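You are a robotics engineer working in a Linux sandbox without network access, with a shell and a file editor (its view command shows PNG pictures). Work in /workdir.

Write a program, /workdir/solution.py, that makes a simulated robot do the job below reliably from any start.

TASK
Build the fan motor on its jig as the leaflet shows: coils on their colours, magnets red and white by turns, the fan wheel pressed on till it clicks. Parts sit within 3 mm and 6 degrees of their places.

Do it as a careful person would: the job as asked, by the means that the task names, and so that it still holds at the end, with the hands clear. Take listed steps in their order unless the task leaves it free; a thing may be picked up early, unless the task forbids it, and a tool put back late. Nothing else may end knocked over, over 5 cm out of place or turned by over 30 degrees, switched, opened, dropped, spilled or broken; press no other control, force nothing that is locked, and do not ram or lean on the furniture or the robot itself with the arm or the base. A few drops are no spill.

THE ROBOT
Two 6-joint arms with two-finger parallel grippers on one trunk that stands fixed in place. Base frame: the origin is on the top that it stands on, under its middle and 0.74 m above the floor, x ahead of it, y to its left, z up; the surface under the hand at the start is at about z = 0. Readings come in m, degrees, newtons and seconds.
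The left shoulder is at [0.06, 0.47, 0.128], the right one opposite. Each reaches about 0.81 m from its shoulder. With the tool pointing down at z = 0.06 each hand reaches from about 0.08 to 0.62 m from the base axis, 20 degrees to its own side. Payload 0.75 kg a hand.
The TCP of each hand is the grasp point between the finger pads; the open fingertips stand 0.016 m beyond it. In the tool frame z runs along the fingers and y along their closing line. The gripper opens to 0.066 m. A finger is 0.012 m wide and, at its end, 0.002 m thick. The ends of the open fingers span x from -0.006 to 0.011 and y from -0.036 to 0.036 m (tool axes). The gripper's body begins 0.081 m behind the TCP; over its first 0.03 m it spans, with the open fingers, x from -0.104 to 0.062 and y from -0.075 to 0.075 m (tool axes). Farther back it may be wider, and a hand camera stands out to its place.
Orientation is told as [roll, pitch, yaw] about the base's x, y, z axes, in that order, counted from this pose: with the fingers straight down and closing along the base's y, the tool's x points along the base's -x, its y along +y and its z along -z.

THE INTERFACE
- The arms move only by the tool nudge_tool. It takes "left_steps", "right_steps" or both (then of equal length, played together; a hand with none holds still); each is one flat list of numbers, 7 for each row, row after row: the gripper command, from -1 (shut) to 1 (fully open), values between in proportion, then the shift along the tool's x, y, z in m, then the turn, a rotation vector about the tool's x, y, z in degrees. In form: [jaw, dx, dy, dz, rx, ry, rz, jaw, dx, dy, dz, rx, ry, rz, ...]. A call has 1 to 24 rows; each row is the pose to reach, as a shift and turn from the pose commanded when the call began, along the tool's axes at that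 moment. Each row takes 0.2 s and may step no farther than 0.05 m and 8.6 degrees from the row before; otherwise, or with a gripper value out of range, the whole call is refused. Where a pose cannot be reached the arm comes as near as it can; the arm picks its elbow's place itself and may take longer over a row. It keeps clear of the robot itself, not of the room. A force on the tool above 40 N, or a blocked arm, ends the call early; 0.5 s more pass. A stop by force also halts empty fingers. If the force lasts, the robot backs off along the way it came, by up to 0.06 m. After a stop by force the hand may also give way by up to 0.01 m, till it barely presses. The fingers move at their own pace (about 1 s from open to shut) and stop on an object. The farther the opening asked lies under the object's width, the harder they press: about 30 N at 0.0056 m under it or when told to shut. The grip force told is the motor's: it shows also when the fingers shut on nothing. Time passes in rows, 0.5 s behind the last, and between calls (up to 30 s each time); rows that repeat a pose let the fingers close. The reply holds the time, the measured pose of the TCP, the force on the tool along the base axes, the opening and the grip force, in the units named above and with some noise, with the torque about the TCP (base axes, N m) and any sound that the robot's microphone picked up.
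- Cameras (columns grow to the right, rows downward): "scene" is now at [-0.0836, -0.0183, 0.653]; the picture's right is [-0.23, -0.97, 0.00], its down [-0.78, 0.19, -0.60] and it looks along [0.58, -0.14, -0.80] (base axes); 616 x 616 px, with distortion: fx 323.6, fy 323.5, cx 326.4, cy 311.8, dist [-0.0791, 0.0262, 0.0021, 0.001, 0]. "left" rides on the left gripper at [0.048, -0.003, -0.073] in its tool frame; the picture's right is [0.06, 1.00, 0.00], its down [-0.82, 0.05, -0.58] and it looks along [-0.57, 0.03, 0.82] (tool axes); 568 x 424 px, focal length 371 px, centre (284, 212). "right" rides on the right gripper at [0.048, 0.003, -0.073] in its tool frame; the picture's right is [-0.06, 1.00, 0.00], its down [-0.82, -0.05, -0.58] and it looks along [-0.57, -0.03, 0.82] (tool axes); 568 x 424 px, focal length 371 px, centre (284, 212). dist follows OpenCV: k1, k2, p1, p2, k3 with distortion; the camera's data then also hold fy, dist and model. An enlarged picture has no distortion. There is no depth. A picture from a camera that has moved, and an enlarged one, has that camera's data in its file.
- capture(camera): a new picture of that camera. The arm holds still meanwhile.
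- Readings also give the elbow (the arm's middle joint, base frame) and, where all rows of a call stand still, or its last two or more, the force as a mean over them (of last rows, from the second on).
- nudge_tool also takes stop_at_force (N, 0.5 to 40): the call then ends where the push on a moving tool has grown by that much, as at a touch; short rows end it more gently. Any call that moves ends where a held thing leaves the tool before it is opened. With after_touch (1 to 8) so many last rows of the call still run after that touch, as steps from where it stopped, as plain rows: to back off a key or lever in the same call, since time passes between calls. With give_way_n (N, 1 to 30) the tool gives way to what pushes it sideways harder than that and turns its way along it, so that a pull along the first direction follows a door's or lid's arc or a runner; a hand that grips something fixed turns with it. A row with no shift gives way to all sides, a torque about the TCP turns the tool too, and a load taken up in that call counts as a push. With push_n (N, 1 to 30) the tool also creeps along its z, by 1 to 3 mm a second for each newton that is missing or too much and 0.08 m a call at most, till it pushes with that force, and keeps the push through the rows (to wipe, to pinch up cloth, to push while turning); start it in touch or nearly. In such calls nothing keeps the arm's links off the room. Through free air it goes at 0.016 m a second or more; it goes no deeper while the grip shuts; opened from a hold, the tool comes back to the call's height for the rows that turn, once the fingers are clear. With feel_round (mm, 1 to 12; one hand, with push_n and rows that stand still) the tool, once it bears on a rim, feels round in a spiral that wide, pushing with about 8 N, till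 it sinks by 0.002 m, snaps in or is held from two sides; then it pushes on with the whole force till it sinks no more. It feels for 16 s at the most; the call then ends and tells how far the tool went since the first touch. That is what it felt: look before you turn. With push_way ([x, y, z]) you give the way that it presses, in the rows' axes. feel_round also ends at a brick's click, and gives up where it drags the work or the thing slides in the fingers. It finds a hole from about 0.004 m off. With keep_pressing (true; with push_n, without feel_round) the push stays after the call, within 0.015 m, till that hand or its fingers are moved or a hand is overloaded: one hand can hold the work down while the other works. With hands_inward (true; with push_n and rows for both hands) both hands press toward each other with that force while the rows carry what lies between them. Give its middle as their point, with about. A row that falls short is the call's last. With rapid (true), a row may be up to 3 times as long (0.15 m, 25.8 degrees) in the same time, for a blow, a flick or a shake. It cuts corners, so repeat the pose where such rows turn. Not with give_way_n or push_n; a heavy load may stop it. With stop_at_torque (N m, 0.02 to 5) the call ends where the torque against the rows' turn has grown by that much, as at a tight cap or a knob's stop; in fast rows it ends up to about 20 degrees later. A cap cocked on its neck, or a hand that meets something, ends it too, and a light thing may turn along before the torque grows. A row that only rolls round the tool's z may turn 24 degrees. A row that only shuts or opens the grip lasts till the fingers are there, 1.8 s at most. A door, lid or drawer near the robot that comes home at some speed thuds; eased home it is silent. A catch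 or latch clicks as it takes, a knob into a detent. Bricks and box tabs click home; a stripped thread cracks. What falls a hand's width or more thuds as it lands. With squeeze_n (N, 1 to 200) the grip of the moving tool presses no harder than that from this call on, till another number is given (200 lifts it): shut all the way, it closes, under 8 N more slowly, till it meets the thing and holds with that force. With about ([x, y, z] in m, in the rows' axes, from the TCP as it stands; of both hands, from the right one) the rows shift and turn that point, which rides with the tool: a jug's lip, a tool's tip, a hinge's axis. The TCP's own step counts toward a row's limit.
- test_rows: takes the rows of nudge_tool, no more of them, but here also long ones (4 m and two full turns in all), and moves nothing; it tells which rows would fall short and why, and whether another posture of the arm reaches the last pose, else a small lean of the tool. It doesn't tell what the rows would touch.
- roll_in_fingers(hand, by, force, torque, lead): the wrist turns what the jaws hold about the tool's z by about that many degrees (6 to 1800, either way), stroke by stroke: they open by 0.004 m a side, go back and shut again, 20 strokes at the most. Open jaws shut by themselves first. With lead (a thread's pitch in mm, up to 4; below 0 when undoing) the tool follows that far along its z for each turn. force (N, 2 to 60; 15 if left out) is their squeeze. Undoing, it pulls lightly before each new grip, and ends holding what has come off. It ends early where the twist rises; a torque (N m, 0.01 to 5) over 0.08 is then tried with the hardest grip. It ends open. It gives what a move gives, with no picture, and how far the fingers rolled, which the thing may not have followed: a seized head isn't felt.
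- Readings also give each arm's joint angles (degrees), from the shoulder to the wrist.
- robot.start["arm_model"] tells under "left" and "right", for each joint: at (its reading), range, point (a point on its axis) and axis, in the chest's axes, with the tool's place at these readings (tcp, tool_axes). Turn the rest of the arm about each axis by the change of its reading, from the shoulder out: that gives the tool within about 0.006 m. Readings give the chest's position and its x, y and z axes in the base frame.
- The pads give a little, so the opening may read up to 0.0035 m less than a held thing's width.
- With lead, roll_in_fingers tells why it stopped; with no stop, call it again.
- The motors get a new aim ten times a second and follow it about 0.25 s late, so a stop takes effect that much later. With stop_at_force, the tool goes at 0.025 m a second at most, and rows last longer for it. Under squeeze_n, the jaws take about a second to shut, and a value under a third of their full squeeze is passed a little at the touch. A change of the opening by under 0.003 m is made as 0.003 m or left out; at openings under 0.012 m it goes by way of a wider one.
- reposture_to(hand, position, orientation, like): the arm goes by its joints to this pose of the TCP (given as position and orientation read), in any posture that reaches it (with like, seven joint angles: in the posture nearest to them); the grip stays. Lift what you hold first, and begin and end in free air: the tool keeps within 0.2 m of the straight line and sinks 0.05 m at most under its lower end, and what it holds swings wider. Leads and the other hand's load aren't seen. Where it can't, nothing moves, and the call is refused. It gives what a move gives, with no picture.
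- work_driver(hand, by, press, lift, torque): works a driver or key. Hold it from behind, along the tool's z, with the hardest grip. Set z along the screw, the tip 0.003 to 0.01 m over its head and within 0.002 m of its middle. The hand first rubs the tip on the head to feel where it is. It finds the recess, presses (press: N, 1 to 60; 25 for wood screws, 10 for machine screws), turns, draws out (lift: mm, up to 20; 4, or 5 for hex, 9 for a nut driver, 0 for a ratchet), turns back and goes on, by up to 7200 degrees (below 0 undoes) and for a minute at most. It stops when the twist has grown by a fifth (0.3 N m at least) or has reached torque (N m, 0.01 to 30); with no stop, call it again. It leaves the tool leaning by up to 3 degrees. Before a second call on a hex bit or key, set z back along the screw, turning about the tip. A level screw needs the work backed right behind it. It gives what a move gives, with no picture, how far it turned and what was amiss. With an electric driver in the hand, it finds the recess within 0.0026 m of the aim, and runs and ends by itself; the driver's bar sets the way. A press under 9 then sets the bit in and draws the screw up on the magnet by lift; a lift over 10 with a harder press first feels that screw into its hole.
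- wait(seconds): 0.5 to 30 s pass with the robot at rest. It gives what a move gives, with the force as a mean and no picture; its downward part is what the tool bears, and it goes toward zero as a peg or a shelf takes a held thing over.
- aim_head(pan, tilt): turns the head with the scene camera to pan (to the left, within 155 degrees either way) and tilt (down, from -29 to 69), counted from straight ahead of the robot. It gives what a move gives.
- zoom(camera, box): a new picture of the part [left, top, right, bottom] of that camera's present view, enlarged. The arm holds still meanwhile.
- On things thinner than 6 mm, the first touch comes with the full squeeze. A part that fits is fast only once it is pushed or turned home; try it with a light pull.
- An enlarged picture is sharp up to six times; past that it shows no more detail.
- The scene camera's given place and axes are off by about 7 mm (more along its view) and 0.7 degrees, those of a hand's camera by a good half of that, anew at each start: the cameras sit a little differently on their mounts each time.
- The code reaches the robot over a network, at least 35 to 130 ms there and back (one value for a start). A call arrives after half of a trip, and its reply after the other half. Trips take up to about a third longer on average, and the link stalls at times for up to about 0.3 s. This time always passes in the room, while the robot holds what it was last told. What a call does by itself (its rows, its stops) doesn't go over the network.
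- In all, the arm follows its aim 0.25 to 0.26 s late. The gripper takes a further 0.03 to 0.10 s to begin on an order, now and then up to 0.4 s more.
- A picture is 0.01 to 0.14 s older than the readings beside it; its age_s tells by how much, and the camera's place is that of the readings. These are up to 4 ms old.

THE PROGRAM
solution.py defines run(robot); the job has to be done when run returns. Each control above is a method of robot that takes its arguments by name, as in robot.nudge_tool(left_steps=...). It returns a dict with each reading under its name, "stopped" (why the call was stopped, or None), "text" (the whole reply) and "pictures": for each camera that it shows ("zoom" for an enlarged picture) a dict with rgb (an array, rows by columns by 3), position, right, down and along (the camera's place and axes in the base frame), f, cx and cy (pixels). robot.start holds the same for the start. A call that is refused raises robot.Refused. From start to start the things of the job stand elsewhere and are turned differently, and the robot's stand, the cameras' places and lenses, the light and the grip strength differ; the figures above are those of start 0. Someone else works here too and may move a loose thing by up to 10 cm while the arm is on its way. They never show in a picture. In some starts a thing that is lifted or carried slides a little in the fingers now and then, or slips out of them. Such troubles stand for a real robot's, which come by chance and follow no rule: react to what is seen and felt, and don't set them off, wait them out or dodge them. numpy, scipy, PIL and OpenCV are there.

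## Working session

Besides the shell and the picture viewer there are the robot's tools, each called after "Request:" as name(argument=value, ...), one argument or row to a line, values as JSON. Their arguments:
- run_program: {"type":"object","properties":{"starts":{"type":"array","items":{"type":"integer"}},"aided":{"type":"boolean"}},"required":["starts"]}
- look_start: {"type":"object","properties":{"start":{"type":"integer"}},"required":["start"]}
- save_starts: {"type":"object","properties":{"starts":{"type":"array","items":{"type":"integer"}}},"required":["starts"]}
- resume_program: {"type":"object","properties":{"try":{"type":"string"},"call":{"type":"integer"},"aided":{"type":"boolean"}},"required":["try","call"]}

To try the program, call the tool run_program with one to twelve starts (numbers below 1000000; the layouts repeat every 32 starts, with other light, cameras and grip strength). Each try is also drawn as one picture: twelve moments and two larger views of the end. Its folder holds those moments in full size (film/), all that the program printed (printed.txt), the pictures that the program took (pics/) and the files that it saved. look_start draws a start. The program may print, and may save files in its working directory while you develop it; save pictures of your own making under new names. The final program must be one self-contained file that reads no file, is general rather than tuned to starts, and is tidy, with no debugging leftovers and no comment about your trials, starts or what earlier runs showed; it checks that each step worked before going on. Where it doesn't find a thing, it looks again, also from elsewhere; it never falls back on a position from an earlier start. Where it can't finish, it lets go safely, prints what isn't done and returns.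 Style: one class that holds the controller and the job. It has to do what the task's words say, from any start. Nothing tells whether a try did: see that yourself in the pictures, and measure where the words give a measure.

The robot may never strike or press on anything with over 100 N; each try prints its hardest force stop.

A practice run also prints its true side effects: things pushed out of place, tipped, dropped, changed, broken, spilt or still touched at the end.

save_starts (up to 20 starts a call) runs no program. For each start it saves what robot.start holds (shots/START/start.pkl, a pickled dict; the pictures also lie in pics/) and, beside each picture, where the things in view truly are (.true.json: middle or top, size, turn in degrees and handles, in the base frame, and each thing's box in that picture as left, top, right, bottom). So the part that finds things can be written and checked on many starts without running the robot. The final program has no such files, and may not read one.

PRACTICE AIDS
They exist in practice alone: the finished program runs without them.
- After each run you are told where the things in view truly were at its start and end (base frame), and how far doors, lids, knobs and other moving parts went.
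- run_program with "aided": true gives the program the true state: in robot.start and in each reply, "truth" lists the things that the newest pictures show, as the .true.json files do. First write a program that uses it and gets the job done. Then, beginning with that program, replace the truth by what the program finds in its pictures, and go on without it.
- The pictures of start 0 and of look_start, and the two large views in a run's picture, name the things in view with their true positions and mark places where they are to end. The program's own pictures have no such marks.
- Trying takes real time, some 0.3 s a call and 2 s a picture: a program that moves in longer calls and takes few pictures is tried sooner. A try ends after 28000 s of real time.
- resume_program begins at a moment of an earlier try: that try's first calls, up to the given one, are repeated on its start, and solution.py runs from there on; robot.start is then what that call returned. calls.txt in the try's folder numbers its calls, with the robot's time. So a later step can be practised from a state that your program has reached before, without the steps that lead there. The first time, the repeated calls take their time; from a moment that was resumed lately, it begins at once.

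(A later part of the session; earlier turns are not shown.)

```bash
cd /workdir && ls && cat src/a_geometry.py
```

```text
a3.py
a4.py
a5.py
a6.py
a7.py
a8.py
calib.py
calib2.py
e1.py
e2.py
e3.py
e4.py
e5.py
explib.py
geo.py
kin.py
models.py
montage.py
pics
runs
shots
solution.py
src
start0
tmp
vis.py
"""Builds the fan motor on its jig, step by step as the leaflet shows.

Every part is found by fitting a model of its edges to the camera pictures. The same fits
calibrate each arm as it works, and a friction model lets the soft joints settle on a pose.
Lengths are in metres, angles in degrees, poses are 4 x 4 matrices in the base frame.
"""
from types import SimpleNamespace as NS

import cv2
import numpy as np
from numpy.linalg import inv, norm
from scipy.spatial.transform import Rotation

# ---------------------------------------------------------------- geometry

UP = np.array([0.0, 0.0, 1.0])
FINGERS_DOWN = np.diag([-1.0, 1.0, -1.0])


def rot_x(angle):
    c, s = np.cos(np.radians(angle)), np.sin(np.radians(angle))
    return np.array([[1, 0, 0], [0, c, -s], [0, s, c]])


def rot_y(angle):
    c, s = np.cos(np.radians(angle)), np.sin(np.radians(angle))
    return np.array([[c, 0, s], [0, 1, 0], [-s, 0, c]])


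def rot_z(angle):
    c, s = np.cos(np.radians(angle)), np.sin(np.radians(angle))
    return np.array([[c, -s, 0], [s, c, 0], [0, 0, 1]])


def pose(place=(0, 0, 0), axes=np.eye(3)):
    T = np.eye(4)
    T[:3, :3], T[:3, 3] = axes, place
    return T


def upright(x, y, z=0.0, yaw=0.0):
    return pose((x, y, z), rot_z(yaw))


def shifted(T, by):
    return pose(T[:3, 3] + by, T[:3, :3])


def apply(T, points):
    return np.asarray(points, float) @ T[:3, :3].T + T[:3, 3]


def difference(A, B):
    """Shift and rotation vector (radians) that take pose B to pose A."""
    return np.r_[A[:3, 3] - B[:3, 3], Rotation.from_matrix(A[:3, :3] @ B[:3, :3].T).as_rotvec()]


def changed(T, step):
    """The inverse of difference()."""
    return pose(T[:3, 3] + step[:3], Rotation.from_rotvec(step[3:]).as_matrix() @ T[:3, :3])


def direction(angle):
    return rot_z(angle)[:, 0]


def bearing_of(vector):
    return np.degrees(np.arctan2(vector[1], vector[0]))


def yaw_of(T):
    return bearing_of(T[:3, 0])


def tilt_of(T):
    return np.degrees(np.arccos(np.clip(T[2, 2], -1, 1)))


def wrapped(angle, period=360.0):
    return (angle + period / 2) % period - period / 2


def apart(A, B):
    """Level distance between two poses."""
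    return norm(A[:2, 3] - B[:2, 3])


def tool_axes(heading, lean):
    """Fingers down, the camera looking along the heading, the fingertips leaning that way."""
    return rot_z(heading) @ rot_y(-lean) @ FINGERS_DOWN


# ---------------------------------------------------------------- the arms

SHOULDER = {"left": np.array([0.06, 0.47, 0.128]), "right": np.array([0.06, -0.47, 0.128])}
UPPER_ARM, ELBOW_OFFSET, FOREARM, HAND = 0.30585, 11.227, 0.3, 0.19974
MAX_GAP = 0.066
TIP = np.array([0.0046, 0.0, 0.015])      # between the fingertips, in the tool frame
SAG = np.array([0, -1.5, -2.7, -2.0, -2.0, 0])      # degrees of command per unit of load()
FRICTION = np.array([0.3, 0.75, 0.55, 0.15, 0.17, 0.3])
# An arm's calibration: joint offsets, flex of two joints, base shift, tool shift and turn.
CALIBRATION_SIGMA = np.r_[1.2, 0.8, 1.0, 3.0, 2.5, 2.5, 1.0, 1.5,
                          0.008, 0.008, 0.003, [0.0008] * 3, [0.25] * 3]


def forward(side, q):
    """Tool pose at the joint angles: waist, shoulder, elbow, roll, pitch, twist."""
    waist = rot_z(q[0])
    forearm = waist @ rot_y(q[1] + q[2] - 90)
    axes = forearm @ rot_x(q[3]) @ rot_y(q[4]) @ rot_x(q[5]) @ rot_y(90)
    elbow = SHOULDER[side] + UPPER_ARM * waist @ rot_y(q[1] + ELBOW_OFFSET)[:, 2]
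    return pose(elbow + FOREARM * forearm[:, 0] + HAND * axes[:, 2], axes)


def inverse(side, T):
    """Joint angles for a tool pose; beyond its reach the arm is stretched toward it."""
    wrist = T[:3, 3] - HAND * T[:3, 2] - SHOULDER[side]
    cos = (wrist @ wrist - UPPER_ARM ** 2 - FOREARM ** 2) / (2 * UPPER_ARM * FOREARM)
    bend = np.arccos(np.clip(cos, -1, 1))
    slant = np.arctan2(norm(wrist[:2]), wrist[2]) - np.arctan2(
        FOREARM * np.sin(bend), UPPER_ARM + FOREARM * np.cos(bend))
    q = [bearing_of(wrist), np.degrees(slant) - ELBOW_OFFSET, np.degrees(bend) + ELBOW_OFFSET]
    M = (rot_z(q[0]) @ rot_y(q[1] + q[2] - 90)).T @ T[:3, :3] @ rot_y(-90)
    return np.r_[q, np.degrees([np.arctan2(M[1, 0], -M[2, 0]), np.arccos(np.clip(M[0, 0], -1, 1)),
                                np.arctan2(M[0, 1], M[0, 2])])]


def load(q):
    """Gravity's torque on each joint, in kg m."""
    forearm = rot_y(q[1] + q[2] - 90)
    rolled = forearm @ rot_x(q[3])
    hand = np.cross(0.07 * (rolled @ rot_y(q[4]))[:, 0], -UP)
    elbow = 1.05 * FOREARM * forearm[0, 0] + hand[1]
    shoulder = elbow + 1.9 * UPPER_ARM * np.sin(np.radians(q[1] + ELBOW_OFFSET))
    return np.array([0, shoulder, elbow, hand @ forearm[:, 0], hand @ rolled[:, 1], 0])


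def joint_errors(calibration, q):
    return calibration[:6] + np.r_[0, calibration[6:8], 0, 0, 0] * load(q)


def tool_error(calibration):
    return changed(np.eye(4), np.r_[calibration[11:14], np.radians(calibration[14:])])


def true_pose(side, calibration, q):
    """Where the tool really is when the joints read q."""
    T = forward(side, q + joint_errors(calibration, q)) @ tool_error(calibration)
    return shifted(T, calibration[8:11])


def joints_for(side, calibration, T):
    """The inverse of true_pose()."""
    q = inverse(side, shifted(T, -calibration[8:11]) @ inv(tool_error(calibration)))
    return q - joint_errors(calibration, q - calibration[:6])
```

```bash
cd /workdir && cat vis.py && cat models.py && cat a6.py && cat e5.py
```

```text
import numpy as np, cv2
from types import SimpleNamespace as NS
from scipy.spatial.transform import Rotation as Rot

def pose(p=(0,0,0), R=np.eye(3)):
    T=np.eye(4); T[:3,:3]=R; T[:3,3]=p; return T
def rotz(deg): return Rot.from_euler('z',deg,degrees=True).as_matrix()
def apply(T,P): return np.asarray(P,float)@T[:3,:3].T+T[:3,3]
inv=np.linalg.inv
def camera(pic):
    u,_,vt=np.linalg.svd(np.array([pic['right'],pic['down'],pic['along']],float).T)
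    img=cv2.GaussianBlur(pic['rgb'].astype(np.float32),(0,0),0.7)
    return NS(T=pose(pic['position'],u@vt),f=float(pic['f']),c=np.array([pic['cx'],pic['cy']],float)-0.5,img=img,rgb=pic['rgb'],blind=None)
def project(cam,P):
    q=apply(inv(cam.T),P); return cam.c+cam.f*q[...,:2]/np.maximum(q[...,2:],1e-3)
def backproject(cam,uv,z):
    uv=np.asarray(uv,float); n=(uv-cam.c)/cam.f
    d=np.concatenate([n,np.ones(n.shape[:-1]+(1,))],-1)@cam.T[:3,:3].T
    return cam.T[:3,3]+d*((z-cam.T[2,3])/d[...,2:])
CUE=dict(green=(-.5,1,-.5),red=(1,-.5,-.5),yellow=(.5,.5,-1),blue=(-.5,-.5,1),white=(.33,.34,.33),dark=(-.33,-.34,-.33),orange=(1,0,-1),any=(0,0,0),
         red_ring=(.7,-.7,0),yellow_ring=(.7,0,-.7),blue_ring=(0,-.7,.7),grey=(.5,-1,.5))
# an edge row: point(3) tangent(3) inward(3) cue(3) facing(1) weight(1)
def circle(r,z,cue,at=(0,0),n=48,side=0,w=1.0):
    a=(np.arange(n)+.5)*2*np.pi/n; o=np.c_[np.cos(a),np.sin(a),np.zeros(n)]
    return np.c_[r*o+[at[0],at[1],z],-o[:,1],o[:,0],o[:,2],-o,np.tile(CUE[cue]+(side,w),(n,1))]
def square(hx,hy,z,cue,margin,n=24,side=0,w=1.0):
    out=[]
    for o,t,d,l in (((1,0,0),(0,1,0),hx,hy),((-1,0,0),(0,1,0),hx,hy),((0,1,0),(1,0,0),hy,hx),((0,-1,0),(1,0,0),hy,hx)):
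        o=np.array(o,float); s=np.linspace(margin-l,l-margin,n)[:,None]
        out.append(np.c_[o*d+s*t+[0,0,z],np.tile(np.r_[t,-o,CUE[cue],side,w],(n,1))])
    return np.vstack(out)
def hidden(P,eye,solids):
    """solids: rows x,y,r,z0,z1"""
    out=np.zeros(len(P),bool); d=eye-P; a=np.maximum((d[:,:2]**2).sum(1),1e-12)
    dz=np.where(np.abs(d[:,2])<1e-9,1e-9,d[:,2])
    for x,y,r,z0,z1 in solids:
        t0=(z0-P[:,2])/dz; t1=(z1-P[:,2])/dz
        lo=np.maximum(np.minimum(t0,t1),0); hi=np.minimum(np.maximum(t0,t1),1)
        m=P[:,:2]-(x,y); t=np.clip(-(m*d[:,:2]).sum(1)/a,lo,np.maximum(hi,lo))
        out|=(hi>lo+1e-3)&(((m+t[:,None]*d[:,:2])**2).sum(1)<r*r)
    return out
def visible(cam,model,T,others=()):
    E=model.edges; eye=apply(inv(T),cam.T[:3,3])
    d=eye-E[:,:3]; facing=-(d*E[:,6:9]).sum(1)/np.linalg.norm(d,axis=1)
    ok=(E[:,12]==0)|(E[:,12]*facing>0.03)
    ok&=~hidden(E[:,:3],eye,model.solids)
    P=apply(T,E[:,:3])
    for To,solids in others:
        Ti=inv(To); ok&=~hidden(apply(Ti,P),apply(Ti,cam.T[:3,3]),solids)
    uv=project(cam,P); h,w=cam.img.shape[:2]
    ok&=(uv[:,0]>3)&(uv[:,0]<w-4)&(uv[:,1]>3)&(uv[:,1]<h-4)
    if cam.blind is not None:
        i=np.clip(np.round(uv).astype(int),0,(w-1,h-1)); ok&=cam.blind[i[:,1],i[:,0]]==0
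    return ok
def normals(cam,E,T):
    P=apply(T,E[:,:3]); uv=project(cam,P); R=T[:3,:3]
    t=project(cam,P+1e-4*E[:,3:6]@R.T)-uv; t/=np.linalg.norm(t,axis=1,keepdims=True)+1e-12
    n=np.c_[-t[:,1],t[:,0]]
    n*=np.where(((project(cam,P+1e-4*E[:,6:9]@R.T)-uv)*n).sum(1)<0,-1,1)[:,None]
    return uv,t,n
def find_edges(cam,E,T,reach):
    uv,t,n=normals(cam,E,T)
    s=np.arange(-reach-1.5,reach+1.51,0.5)
    prof=0
    for k in (-1.5,0,1.5):
        m=(uv[:,None]+s[None,:,None]*n[:,None]+k*t[:,None]).astype(np.float32)
        prof=prof+cv2.remap(cam.img,m[...,0],m[...,1],cv2.INTER_LINEAR,borderMode=cv2.BORDER_REPLICATE)/3
    g=(prof[:,4:]-prof[:,:-4])/2; s=s[2:-2]
    resp=np.where(np.abs(E[:,9:12]).sum(1)[:,None]>0,(g*E[:,None,9:12]).sum(2),np.linalg.norm(g,axis=2)/1.73)
    peak=(resp[:,1:-1]>=resp[:,:-2])&(resp[:,1:-1]>resp[:,2:])
    score=np.where(peak,resp[:,1:-1]*np.exp(-0.5*(s[1:-1]/(0.8*reach))**2),-1)
    k=score.argmax(1)+1; i=np.arange(len(E))
    a,b,c=resp[i,k-1],resp[i,k],resp[i,k+1]
    off=s[k]+0.25*(a-c)/np.minimum(a-2*b+c,-1e-6)
    b=np.where(score.max(1)>0,b,0)
    return uv+np.where(b>0,off,0)[:,None]*n,n,b*b/(b*b+2.0**2)
def fit(cams,model,T0,sig,others=(),reaches=(8,5,3,2),start=None):
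    T=(T0 if start is None else start).copy(); prior=np.diag(1/np.r_[sig[:3],np.radians(sig[3:])]**2)
    for reach in reaches:
        obs=[]
        for cam in cams:
            E=model.edges[visible(cam,model,T,others)]
            if len(E): obs.append((cam,E)+find_edges(cam,E,T,reach))
        for it in range(4):
            H=prior.copy(); g=-prior@np.r_[T[:3,3]-T0[:3,3],Rot.from_matrix(T[:3,:3]@T0[:3,:3].T).as_rotvec()]
            good=total=0
            for cam,E,hit,n,w in obs:
                P=apply(T,E[:,:3]); q=apply(inv(cam.T),P)
                r=((hit-project(cam,P))*n).sum(1)
                Jt=(np.c_[n,-(n*q[:,:2]).sum(1)/q[:,2]]*cam.f/q[:,2:])@cam.T[:3,:3].T
                J=np.c_[Jt,np.cross(P-T[:3,3],Jt)]
                scale=max(0.5,reach*0.5**(it+1))
                ww=E[:,13]*w/(1+(r/scale)**2)/max(1.0,reach/3)
                H+=J.T@(J*ww[:,None]); g+=J.T@(ww*r)
                good+=((np.abs(r)<1.0)*w*E[:,13]).sum(); total+=E[:,13].sum()
            d=np.linalg.solve(H,g)
            T[:3,3]+=d[:3]; T[:3,:3]=Rot.from_rotvec(d[3:]).as_matrix()@T[:3,:3]
    return NS(T=T,score=good/max(total,1e-9),count=good,cov=inv(H),obs=obs)
def search(cam,model,T,span,others=(),step=2):
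    """best shift in the picture (pixels), turned into a shift of the thing"""
    E=model.edges[visible(cam,model,T,others)]
    if len(E)<8: return T,0
    uv,t,n=normals(cam,E,T)
    if not hasattr(cam,'grad'):
        b=cv2.GaussianBlur(cam.img,(0,0),1.3)
        cam.grad=np.stack([cv2.Sobel(b,cv2.CV_32F,1,0)/8,cv2.Sobel(b,cv2.CV_32F,0,1)/8],-1)
        if cam.blind is not None: cam.grad[cam.blind>0]=0
    G=np.pad(cam.grad,((span+1,span+1),(span+1,span+1),(0,0),(0,0)))
    acc=0
    for (u,v),nn,e in zip(np.round(uv).astype(int),n.astype(np.float32),E):
        g=G[v+1:v+2*span+2:step,u+1:u+2*span+2:step]@nn
        x=g@e[9:12].astype(np.float32) if e[9:12].any() else np.abs(g).mean(-1)
        acc=acc+e[13]*x/(np.abs(x)+2.0)
    j,i=np.unravel_index(acc.argmax(),acc.shape); shift=np.array([i,j])*step-span
    mid=apply(T,E[:,:3]).mean(0); q=apply(inv(cam.T),mid)
    T=T.copy(); T[:3,3]+=cam.T[:3,:2]@shift*q[2]/cam.f
    return T,acc.max()/E[:,13].sum()
def draw(cam,res,scale=1,img=None):
    im=cv2.resize(cam.rgb[...,::-1],None,fx=scale,fy=scale,interpolation=cv2.INTER_CUBIC) if img is None else img
    im=np.ascontiguousarray(im)
    for c,E,hit,n,w in res.obs:
        if c is not cam: continue
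        uv=project(cam,apply(res.T,E[:,:3])); r=((hit-uv)*n).sum(1)
        for p,ri,wi in zip(uv,r,w):
            cv2.circle(im,tuple(int(x) for x in np.round(((p+.5)*scale-.5)*4)),3,(0,255,0) if abs(ri)<1 and wi>.3 else (255,0,255),-1,cv2.LINE_AA,2)
    return im
from vis import *
import a6
from a3 import M as BOARD
FP=dict(xn=.00946,yn=.00004,zn=.01628,xf=-.00017,yf=-.00017,zf=.01579,xb=-.0174,yb=.0046,yt=.00189,xc=.0154,yc=.0138)
FP=dict(xn=.00946,yn=.00004,zn=.01728,xf=-.00017,yf=-.00017,zf=.01679,xb=-.0174,yb=.00471,yt=.00189,xc=.01549,yc=.01419)
def coil(c,R=.0104):
    k=R/.01115
    return NS(edges=np.vstack([circle(R,.016,c,n=48),circle(.00524*k,.016,'dark',n=24),circle(R,.016-.016*k,c,n=48,side=1)]),solids=[])
def magnet(c): return NS(edges=np.vstack([circle(.01,.014,c,n=48),circle(.01,.00145,c,n=48,side=1)]),solids=[])
BEARING=NS(edges=np.vstack([circle(.00973,.012,'dark',n=48),circle(.00577,.012,'white',n=32),circle(.00473,.012,'dark',n=24),circle(.011,.0114,'any',n=48),circle(.011,.0004,'any',n=48,side=1)]),solids=[])
E=[circle(.052,.007,'white',n=72,side=-1),circle(.052,.007,'any',n=72,side=1,w=.5),circle(.0137,.0274,'any',n=32),circle(.015,.0258,'any',n=32,side=1,w=.5)]
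for a in np.radians(60*np.arange(6)): E.append(circle(.01054,.007,'dark',.038*np.array([np.cos(a),np.sin(a)]),24))
ROTOR=NS(edges=np.vstack(E),solids=[(0,0,.0155,.007,.0248)])
MODELS={'stator board':BOARD,'rotor disc':ROTOR,'double row bearing':BEARING,'red magnet':magnet('red'),'white magnet':magnet('white'),**{c+' coil':coil(c) for c in('red','yellow','blue')}}
from calib import *
from explib import rpy2R
import json
np.set_printoptions(suppress=True,linewidth=200,precision=2,floatmode='fixed',sign=' ')
def line(a,b,inward,n):
    a=np.array(a);b=np.array(b); t=(b-a)/np.linalg.norm(b-a)
    return np.c_[a+np.linspace(.1,.9,n)[:,None]*(b-a),np.tile(np.r_[t,inward,CUE['dark'],0,1],(n,1))]
def fingers(p,gap):
    E=[]
    for s in(-1,1):
        f=lambda x,y,z:(x,s*(gap/2+y),z)
        E+=[line(f(p['xn'],p['yn'],p['zn']),f(p['xf'],p['yf'],p['zf']),(0,s,0),12),
            line(f(p['xf'],p['yf'],p['zf']),f(p['xb'],p['yb'],-.03),(0,s,0),20),
            line(f(p['xn'],p['yt'],p['zn']),f(p['xc'],p['yc'],-.012),(-1,0,0),20)]
    return NS(edges=np.vstack(E),solids=[])
MOUNT={'left':pose([.048,-.0026,-.0727],[[0.0590,-0.8166,-0.5742],[0.9983,0.0482,0.0341],[-0.0002,-0.5752,0.8180]]),
       'right':pose([.0482,.0029,-.0725],[[-0.0600,-0.8163,-0.5745],[0.9982,-0.0489,-0.0348],[0.0004,-0.5755,0.8178]])}
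if __name__=='__main__':
  V=[]
  for n,g in zip((24,26,29,31),(.0659,.05,.0329,.02)):
    d=json.load(open(f'runs/005_start0/pics/{n:03d}_left.json')); d['rgb']=cv2.imread(f'runs/005_start0/pics/{n:03d}_left.png')[...,::-1]
    c=camera(d); c.T=MOUNT['left']; V.append((c,g,0))
  k=0
  for s in range(12):
    d=pickle.load(open(f'shots/{s}/start.pkl','rb'))
    for side in('left','right'):
        c=camera(d['pictures'][side]); c.T=MOUNT[side]; V.append((c,.0659,k)); k+=1
  p=dict(xn=.009,yn=0,zn=.016,xf=-.002,yf=0,zf=.016,xb=-.008,yb=.003,yt=.002,xc=.012,yc=.02)
  Ts=[np.eye(4) for _ in range(k)]
  for c,g,i in V[4:]:
    T,_=search(c,fingers(p,g),np.eye(4),30); Ts[i]=fit([c],fingers(p,g),T,(.004,.004,.004,.4,.4,.4),reaches=(14,10,8)).T
  free=list(p)
  for rd,reach in enumerate((25,20,15,10,8,5,3)):
    obs=[]
    for c,g,i in V:
        m=fingers(p,g); v=visible(c,m,Ts[i]); obs.append((v,)+find_edges(c,m.edges[v],Ts[i],reach))
    def upd(T,d): return pose(T[:3,3]+d[:3]*1e-3,Rot.from_rotvec(np.radians(d[3:])).as_matrix()@T[:3,:3])
    def res(x):
        q={kk:p[kk]+x[j]*1e-3 for j,kk in enumerate(free)}; out=[]; TT=[upd(Ts[i],x[len(free)+6*i:][:6]) for i in range(k)]; ms={g:fingers(q,g) for g in(.0659,.05,.0329,.02)}
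        for (c,g,i),(v,hit,n,w) in zip(V,obs):
            out.append(((hit-project(c,apply(TT[i],ms[g].edges[v,:3])))*n).sum(1)*np.sqrt(w))
        for T in TT: out.append(np.r_[T[:3,3]*1e3/3,Rot.from_matrix(T[:3,:3]).as_rotvec(degrees=True)/.3]*.3)
        return np.concatenate(out+[x[:len(free)]*.05])
    s=least_squares(res,np.zeros(len(free)+6*k),loss='cauchy',f_scale=max(.5,reach/5),max_nfev=8)
    for j,kk in enumerate(free): p[kk]+=s.x[j]*1e-3
    Ts=[upd(Ts[i],s.x[len(free)+6*i:][:6]) for i in range(k)]
    print({kk:round(float(v)*1000,2) for kk,v in p.items()},np.median(np.abs(s.fun)))
  X=np.array([np.r_[T[:3,3]*1e3,Rot.from_matrix(T[:3,:3]).as_rotvec(degrees=True)] for T in Ts]); print(X[:8],X.mean(0),X.std(0))
  R=[fit([c],fingers(p,g),Ts[i],(.004,.004,.004,.4,.4,.4),reaches=(3,2)) for c,g,i in V]
  print(np.array([r.score for r in R]))
  montage([draw(V[j][0],R[j]) for j in(3,5,8,13)],2,'tmp/m.png')
import pickle
def readpose(r,side): return pose(r[side+'_position'],Rotation.from_euler('xyz',r[side+'_orientation'],degrees=True).as_matrix()@FINGERS_DOWN)
LOG=[]
class A:
    def __init__(s,robot,side): s.robot=robot; s.side=side; s.bias=np.zeros(6); s.band=FRICTION.copy()
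    def upd(s,r): s.T=readpose(r,s.side); s.q=inverse(s.side,s.T)
    def repo(s,T):
        r=s.robot.reposture_to(hand=s.side,position=list(T[:3,3]),orientation=list(Rotation.from_matrix(T[:3,:3]@FINGERS_DOWN).as_euler('xyz',degrees=True))); s.cmd=T; s.upd(r)
    def play(s,qs,hold=0):
        rows=[]; prev=s.q; q0=s.q
        for q in qs:
            d=np.tanh((q-prev)/0.03); prev=q
            qc=q+SAG*load(q)+s.bias+s.band*d; T=forward(s.side,qc); D=inv(s.cmd)@T
            rows+=[1.0,*D[:3,3],*Rotation.from_matrix(D[:3,:3]).as_rotvec(degrees=True)]
        rows+=rows[-7:]*hold
        r=s.robot.nudge_tool(**{s.side+'_steps':[float(x) for x in rows]}); s.cmd=T; s.upd(r)
        e=qc-s.q-SAG*load(s.q)-s.bias; mv=s.q-q0
        LOG.append(dict(side=s.side,q0=q0,qs=np.array(qs),qc=qc,q=s.q,d=d,bias=s.bias.copy(),band=s.band.copy(),r={k:v for k,v in r.items() if k!='truth'},hold=hold))
        way=np.where((np.abs(mv)>0.08)&(np.abs(d)>.9),np.sign(d),np.where(np.abs(e)>s.band,np.sign(e),0))
        err=(e-way*s.band)*np.abs(way)
        s.bias+=0.4*err; s.band=np.clip(s.band+0.2*way*err,0.4*FRICTION,2*FRICTION)
    def line(s,T,step=0.025,hold=0):
        d=difference(T,s.T); n=int(max(1,np.ceil(norm(d[:3])/step),np.ceil(np.degrees(norm(d[3:]))/5)))
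        s.play([inverse(s.side,changed(s.T,d*k/n)) for k in range(1,n+1)],hold)
def run(robot):
    rng=np.random.default_rng(0)
    for side,sy in(('left',1),('right',-1)):
        a=A(robot,side)
        for r,lean in((0.55,8),(0.66,27),(0.3,20)):
            h=-sy*55; P=SHOULDER[side]*[1,1,0]+r*direction(h)+[0,0,.09]
            a.repo(pose(P+[0,0,.03]-.02*direction(h),tool_axes(h,lean)))
            for k in range(5):
                T=pose(P+rng.uniform(-.012,.012,3),tool_axes(h,lean)); a.line(shifted(T,[0,0,.015])); out=[]
                for it in range(5):
                    a.line(T,hold=k%2); out.append(np.round(rot_z(-h)@(a.T[:3,3]-T[:3,3])*1e3,1).tolist())
                for it in range(3):
                    T=shifted(T,[0,0,-.002]); a.line(T,hold=k%2); out.append(np.round(rot_z(-h)@(a.T[:3,3]-T[:3,3])*1e3,1).tolist())
                print(side,r,str(out).replace(', ',' '))
            print(np.round(a.bias,2),np.round(a.band,2))
        a.repo(pose([.3,sy*.47,.2],tool_axes(0,0)))
    pickle.dump(LOG,open('log.pkl','wb'))
```

```bash
cd /workdir && cat a3.py | head -40; cat geo.py; cat montage.py; cat a8.py; cat runs/009_start7/printed.txt | head -50
```

```text
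from calib import *
from explib import rpy2R
np.set_printoptions(suppress=True,linewidth=200,precision=1,floatmode='fixed')
P=dict(Rp=.038,t=.005,ring=.0075,pegtop=.0033,pegh=.0204,hole=.00355,hx=.047,hy=.047,boss=.0079,bossh=.0218,sh=.003,shh=.0345)
M=board(P)
if __name__=='__main__':
  L=pickle.load(open('runs/007_start4/log.pkl','rb'))
  Tt=pose([.373,.06,0],rotz(31))
  for side in('left','right'):
    T=None; first=None
    for i,e in enumerate(L):
        if e['side']!=side: continue
        if e['what'] in('move','wait'): mv=e
        if e.get('tag')=='b':
            c=camera(e['r']['pictures'][side]); blind(c)
            r=lock(c,M,Tt) if T is None else fit([c],M,T,(.01,.01,.01,4,4,4))
            T=r.T; Tr=pose(mv['r'][side+'_position'],rpy2R(mv['r'][side+'_orientation']))
            Ttrue=Tt@inv(T)@Tr
            if first is None:
                first=(mv['cp'],Tr[:3,3],Ttrue[:3,3]); h=np.arctan2(mv['cR'][1,1],mv['cR'][0,1])-np.pi/2; F=rotz(np.degrees(h)).T
                print(side,'cmd-read',F@(Tr[:3,3]-mv['cp'])*1e3,'true-read',F@(Ttrue[:3,3]-Tr[:3,3])*1e3)
            print('%.2f'%r.score,F@(mv['cp']-first[0])*1e3,F@(Tr[:3,3]-first[1])*1e3,F@(Ttrue[:3,3]-first[2])*1e3,'rot',F@Rot.from_matrix(Ttrue[:3,:3]@Tr[:3,:3].T).as_rotvec(degrees=True),np.array(mv['r'][side+'_joint angles'])[[0,1,3,5]],F@mv['r'][side+'_force'])
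import numpy as np, cv2, json, pickle
from scipy.spatial.transform import Rotation as Rot
class Cam:
    def __init__(s,p):
        s.rgb=p.get('rgb'); s.p=np.array(p['position'],float)
        R=np.array([p['right'],p['down'],p['along']],float).T
        u,_,vt=np.linalg.svd(R); s.R=u@vt
        s.f=p['f']; s.fy=p.get('fy',p['f']); s.cx=p['cx']; s.cy=p['cy']
        s.dist=np.array(p.get('dist',[0,0,0,0,0]),float)
        s.K=np.array([[s.f,0,s.cx],[0,s.fy,s.cy],[0,0,1]])
    def proj(s,P):
        P=np.asarray(P,float); q=(P.reshape(-1,3)-s.p)@s.R
        uv,_=cv2.projectPoints(q,np.zeros(3),np.zeros(3),s.K,s.dist)
        return uv.reshape(P.shape[:-1]+(2,))
    def ray(s,uv):
        uv=np.asarray(uv,float); n=cv2.undistortPoints(uv.reshape(-1,1,2),s.K,s.dist).reshape(-1,2)
        return (np.c_[n,np.ones(len(n))]@s.R.T).reshape(uv.shape[:-1]+(3,))
    def back(s,uv,z):
        d=s.ray(uv); t=(z-s.p[2])/d[...,2]
        return s.p+d*t[...,None]
    def ortho(s,x0,x1,y0,y1,z,res):
        xs=np.arange(x1,x0,-res); ys=np.arange(y1,y0,-res)
        X,Y=np.meshgrid(xs,ys,indexing='ij')
        uv=s.proj(np.stack([X,Y,np.full_like(X,z)],-1)).astype(np.float32)
        return cv2.remap(s.rgb,uv[...,0],uv[...,1],cv2.INTER_CUBIC)
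def load(path):
    d=json.load(open(path+'.json')); d['rgb']=cv2.imread(path+'.png')[...,::-1].copy(); return Cam(d)
import sys, cv2, numpy as np
def montage(paths, cols, out, scale=1.0):
    ims=[cv2.imread(p) if isinstance(p,str) else p for p in paths]
    h=max(i.shape[0] for i in ims); w=max(i.shape[1] for i in ims)
    rows=(len(ims)+cols-1)//cols
    M=np.zeros((rows*h,cols*w,3),np.uint8)
    for k,i in enumerate(ims):
        M[(k//cols)*h:(k//cols)*h+i.shape[0],(k%cols)*w:(k%cols)*w+i.shape[1]]=i
    if scale!=1: M=cv2.resize(M,None,fx=scale,fy=scale,interpolation=cv2.INTER_AREA if scale<1 else cv2.INTER_CUBIC)
    cv2.imwrite(out,M)
if __name__=='__main__':
    montage(sys.argv[4:],int(sys.argv[2]),sys.argv[1],float(sys.argv[3]))
from vis import *
from kin import *
import pickle
from scipy.optimize import least_squares
np.set_printoptions(suppress=True,linewidth=200,precision=2,floatmode='fixed',sign=' ')
OUT=pickle.load(open('tmp/obs.pkl','rb'))
def torque(q):
    q=np.radians(q); T=forward(np.zeros(3),np.degrees(np.r_[0,q[1:]])); z=T[:3,2]
    e=UPPER*np.sin(q[1]+BEND); f=FORE*np.sin(q[1]+q[2]); h=z[0]*.1
    return np.array([0,(1.9*e+1.05*f+.7*h),(1.05*f+.7*h),0,.7*h,0])
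def true(side,q,x):
    t=torque(q); return forward(SH[side],q+x[:6]+t*np.r_[0,x[6],x[7],0,x[8],0])@pose(x[9:12]*1e-3,Rot.from_rotvec(x[12:15],degrees=True).as_matrix())
for (run,side),obs in OUT.items():
    def errs(x):
        out=[]
        for name,q,mount,Z,Tt,cov,Tc in obs:
            T=true(side,q,x)@mount@Z
            out.append(np.r_[(T[:3,3]-Tt[:3,3])*1e3,Rot.from_matrix(T[:3,:3]@Tt[:3,:3].T).as_rotvec(degrees=True)])
        return np.array(out)
    big=np.array(['board' in o[0] or 'rotor' in o[0] for o in obs])
    W=np.where(big[:,None],[2,2,2,10,10,1],[1,1,.7,2,2,0])
    print(run,side,len(obs),'raw rms',np.sqrt((errs(np.zeros(15))**2).mean(0)))
    for lab,sg in (('offs',[3]*6+[1e-3]*9),('offs+flex',[3]*6+[3]*3+[1e-3]*6),('+tool',[3]*6+[3]*3+[1]*3+[.5]*3)):
        s=least_squares(lambda x:np.r_[(errs(x)*W).ravel(),x/sg],np.zeros(15),loss='soft_l1')
        E=errs(s.x); print('  ',lab,s.x,'\n       big',np.sqrt((E[big]**2).mean(0))[:5],'small',np.sqrt((E[~big]**2).mean(0))[:5],E[~big,2].mean())
left 0.55 [[-0.2 -0.4 -0.6] [0.3 0.6 -0.9] [-0.2 0.5 -0.7] [0.2 -0.3 -0.4] [0.1 0.6 -0.3] [1.5 0.5 1.7] [-0.2 -0.7 -0.7] [-0.1 -0.1 -0.6]]
left 0.55 [[1.0 -0.5 1.2] [-0.7 0.1 -0.3] [-0.5 -0.6 0.9] [-0.6 0.4 -0.2] [0.8 -0.0 0.9] [0.8 -0.1 -0.4] [0.0 0.3 0.1] [0.5 -0.8 0.7]]
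left 0.55 [[0.8 -0.1 1.1] [0.3 -0.2 -1.8] [-0.4 -0.1 -0.1] [0.3 -0.1 0.3] [-0.7 -0.5 0.2] [-0.5 -0.2 -1.0] [-0.3 0.3 -0.0] [-0.1 -0.3 -0.1]]
left 0.55 [[0.0 -0.0 0.7] [-0.3 -1.2 -0.8] [0.9 -0.4 1.4] [0.7 -0.4 0.2] [-1.3 0.0 -0.4] [0.2 0.2 -1.3] [0.1 0.1 -1.9] [1.4 0.1 1.4]]
left 0.55 [[0.9 -1.6 0.3] [-0.1 -0.1 -0.7] [-0.0 -0.0 0.1] [-0.6 0.2 0.9] [0.5 0.3 1.1] [-0.3 0.3 -1.4] [0.4 0.6 0.4] [-0.9 1.0 -2.4]]
[ 0.11 -0.16 -0.04 -0.04  0.2   0.1 ] [0.28 0.84 0.49 0.11 0.16 0.24]
left 0.66 [[1.4 -0.8 0.2] [-1.3 -0.1 -2.7] [0.0 0.8 1.5] [0.9 0.8 2.5] [-0.2 0.9 -1.6] [-0.3 0.6 -0.5] [-1.9 -0.4 -0.9] [-1.6 -0.5 -1.6]]
left 0.66 [[2.9 -0.3 1.7] [-0.2 -0.1 -1.1] [3.1 0.7 10.2] [-3.5 0.4 -4.2] [0.6 0.5 1.3] [0.8 0.0 -1.6] [-1.0 -0.1 -2.1] [-0.6 0.2 -0.2]]
left 0.66 [[0.3 -0.2 4.5] [-0.5 -0.6 -0.5] [-0.7 0.2 -0.1] [1.2 0.8 0.8] [-1.7 1.3 -0.6] [0.4 -0.6 3.6] [2.3 0.3 3.1] [0.2 1.1 -1.1]]
left 0.66 [[1.6 -1.8 -3.4] [-0.6 -0.5 -1.5] [-0.4 -0.6 1.5] [-0.1 0.2 -1.3] [1.9 1.0 -0.1] [-0.5 -0.5 -0.3] [-0.3 -0.1 1.0] [0.4 0.1 0.2]]
left 0.66 [[-0.4 0.1 0.6] [0.5 -0.2 1.1] [-1.0 -0.4 0.1] [-0.6 -0.5 -0.2] [-0.4 0.8 -2.6] [0.5 0.5 1.8] [-0.7 -0.9 -3.1] [-0.4 0.0 -1.9]]
[-0.05 -0.17  0.04 -0.   -0.22  0.13] [0.26 0.79 0.47 0.1  0.26 0.2 ]
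left 0.3 [[1.0 0.4 3.0] [0.9 0.0 -0.5] [0.5 -0.3 3.2] [0.8 0.6 -1.0] [-0.6 -0.0 0.7] [1.2 0.6 -1.2] [0.1 -0.5 0.2] [-0.7 0.1 -0.7]]
left 0.3 [[0.1 0.1 0.2] [-0.6 -0.2 -0.5] [0.5 -0.2 0.5] [0.7 0.5 0.2] [0.6 0.3 0.2] [-0.7 -0.9 -1.5] [-1.1 -0.7 -1.0] [1.2 -0.6 1.1]]
left 0.3 [[0.4 0.2 1.2] [-1.5 0.9 -1.3] [1.1 -0.6 1.9] [1.0 0.2 0.4] [-1.0 -0.2 -1.9] [-0.1 0.3 0.5] [0.5 -0.2 0.9] [0.1 -0.4 -0.4]]
left 0.3 [[1.1 0.6 1.0] [-0.2 -0.1 -0.6] [0.4 -0.5 0.1] [-0.1 -0.0 -0.0] [-1.5 -0.7 -0.4] [0.3 0.5 0.6] [0.1 -0.3 0.9] [-0.5 -0.6 0.2]]
left 0.3 [[0.5 -0.3 0.9] [0.3 -0.4 0.2] [0.2 0.8 -0.2] [-2.7 0.7 -0.6] [0.2 0.5 0.2] [-0.0 -0.3 0.8] [0.4 -0.7 0.1] [-0.3 0.5 -0.7]]
[ 0.11 -0.1   0.33 -0.09 -0.25  0.18] [0.31 0.43 0.48 0.1  0.07 0.31]
right 0.55 [[1.6 -0.5 1.2] [0.3 -0.4 -0.8] [-1.4 0.0 -0.9] [0.5 1.5 -0.5] [0.2 0.9 -0.6] [-0.7 -0.7 -2.8] [0.3 -0.1 0.9] [-0.0 0.8 0.1]]
right 0.55 [[-0.4 -1.6 1.7] [0.1 -1.3 1.0] [1.3 -1.3 0.7] [0.8 -1.2 0.6] [0.3 0.2 0.7] [-1.4 0.9 -3.5] [2.4 0.1 3.6] [1.2 1.2 0.9]]
right 0.55 [[0.7 0.6 -0.2] [-0.0 -0.1 1.3] [0.4 -0.0 -0.5] [-0.5 -0.2 -0.4] [0.2 -0.1 -0.2] [-0.4 0.5 -2.3] [0.2 -0.1 -1.4] [0.4 -0.1 1.1]]
right 0.55 [[0.3 0.2 1.7] [-1.7 -0.1 -2.4] [1.0 0.0 3.0] [-0.6 0.1 0.7] [-1.4 0.0 -2.1] [0.7 -0.1 0.9] [1.0 -0.4 1.5] [0.9 -0.3 3.3]]
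right 0.55 [[0.5 -0.2 0.4] [-0.5 -0.8 -0.5] [0.4 -0.5 -0.5] [0.2 -0.5 -1.4] [0.3 0.8 -0.2] [-0.6 -0.3 -1.1] [0.1 -0.1 0.5] [0.7 0.2 0.8]]
[ 0.01 -0.14  0.07 -0.01  0.18  0.11] [0.31 0.77 0.41 0.06 0.07 0.21]
right 0.66 [[1.1 0.5 2.1] [0.5 0.2 0.2] [-1.6 -0.0 -2.9] [-0.6 0.8 1.0] [1.1 0.7 1.0] [1.6 -0.2 2.2] [-0.2 -0.3 -3.1] [-1.1 -0.1 -1.3]]
right 0.66 [[0.1 -0.9 -0.8] [-0.0 -0.7 -0.6] [-0.6 -0.4 -0.8] [1.2 -0.0 4.1] [1.6 -0.4 1.8] [-0.0 -0.0 -0.5] [-0.1 0.4 1.3] [0.2 0.2 -1.7]]
right 0.66 [[-0.3 0.3 -0.3] [-0.1 -0.6 -0.9] [0.1 -0.7 -0.7] [0.6 -0.8 -1.6] [-0.2 -0.8 -0.6] [-0.1 -0.8 1.7] [0.7 -0.6 2.9] [-0.9 -0.2 -6.2]]
right 0.66 [[-0.8 0.3 -1.6] [-0.3 -0.1 1.4] [-0.6 -0.2 1.3] [0.1 -0.3 -2.6] [0.2 0.1 1.5] [0.9 0.0 3.3] [0.4 -0.2 1.7] [-1.3 0.1 -3.2]]
right 0.66 [[0.7 -1.3 -0.5] [-0.6 -0.4 -0.7] [0.3 0.4 -0.1] [0.4 0.7 -0.1] [0.7 0.5 -2.7] [-0.5 0.7 2.1] [-0.4 -0.4 0.4] [0.7 0.1 -0.5]]
[ 0.02 -0.47  0.62  0.07 -0.23 -0.12] [0.31 0.85 0.62 0.14 0.32 0.29]
right 0.3 [[-2.9 0.3 -3.0] [-0.4 0.3 -1.3] [1.6 0.1 4.8] [0.1 -0.1 -2.1] [-0.4 -0.0 3.3] [-1.0 0.2 -1.5] [-1.2 0.8 -1.3] [0.1 -0.8 -0.8]]
right 0.3 [[0.9 -0.3 0.8] [0.8 0.0 0.3] [-2.7 0.1 -1.0] [1.9 -0.3 1.9] [-1.1 0.0 -0.7] [-0.3 -0.2 -1.0] [0.3 -0.6 0.0] [0.2 -0.6 0.4]]
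right 0.3 [[0.8 -0.2 -0.4] [-0.3 -0.1 0.1] [0.2 -0.1 0.4] [0.0 -0.1 0.3] [-0.6 0.4 -0.2] [-0.3 0.3 -0.6] [-0.4 0.3 -0.1] [-0.4 -1.2 -0.1]]
right 0.3 [[0.6 1.2 0.6] [-0.7 -0.5 -0.2] [-0.6 -0.8 -1.0] [1.5 -0.7 1.0] [-0.4 0.2 -0.3] [-0.7 0.5 -1.0] [0.0 0.5 -0.4] [0.6 0.4 0.4]]
right 0.3 [[-0.6 -0.7 1.1] [0.4 -0.3 -0.7] [0.5 -0.8 1.1] [-0.2 -0.4 0.5] [-0.6 -0.0 0.2] [-0.6 0.2 0.2] [-0.9 -0.2 -2.0] [0.7 -0.2 1.0]]
[ 0.1  -0.31  0.41  0.   -0.04 -0.  ] [0.43 0.44 0.39 0.27 0.19 0.19]
```

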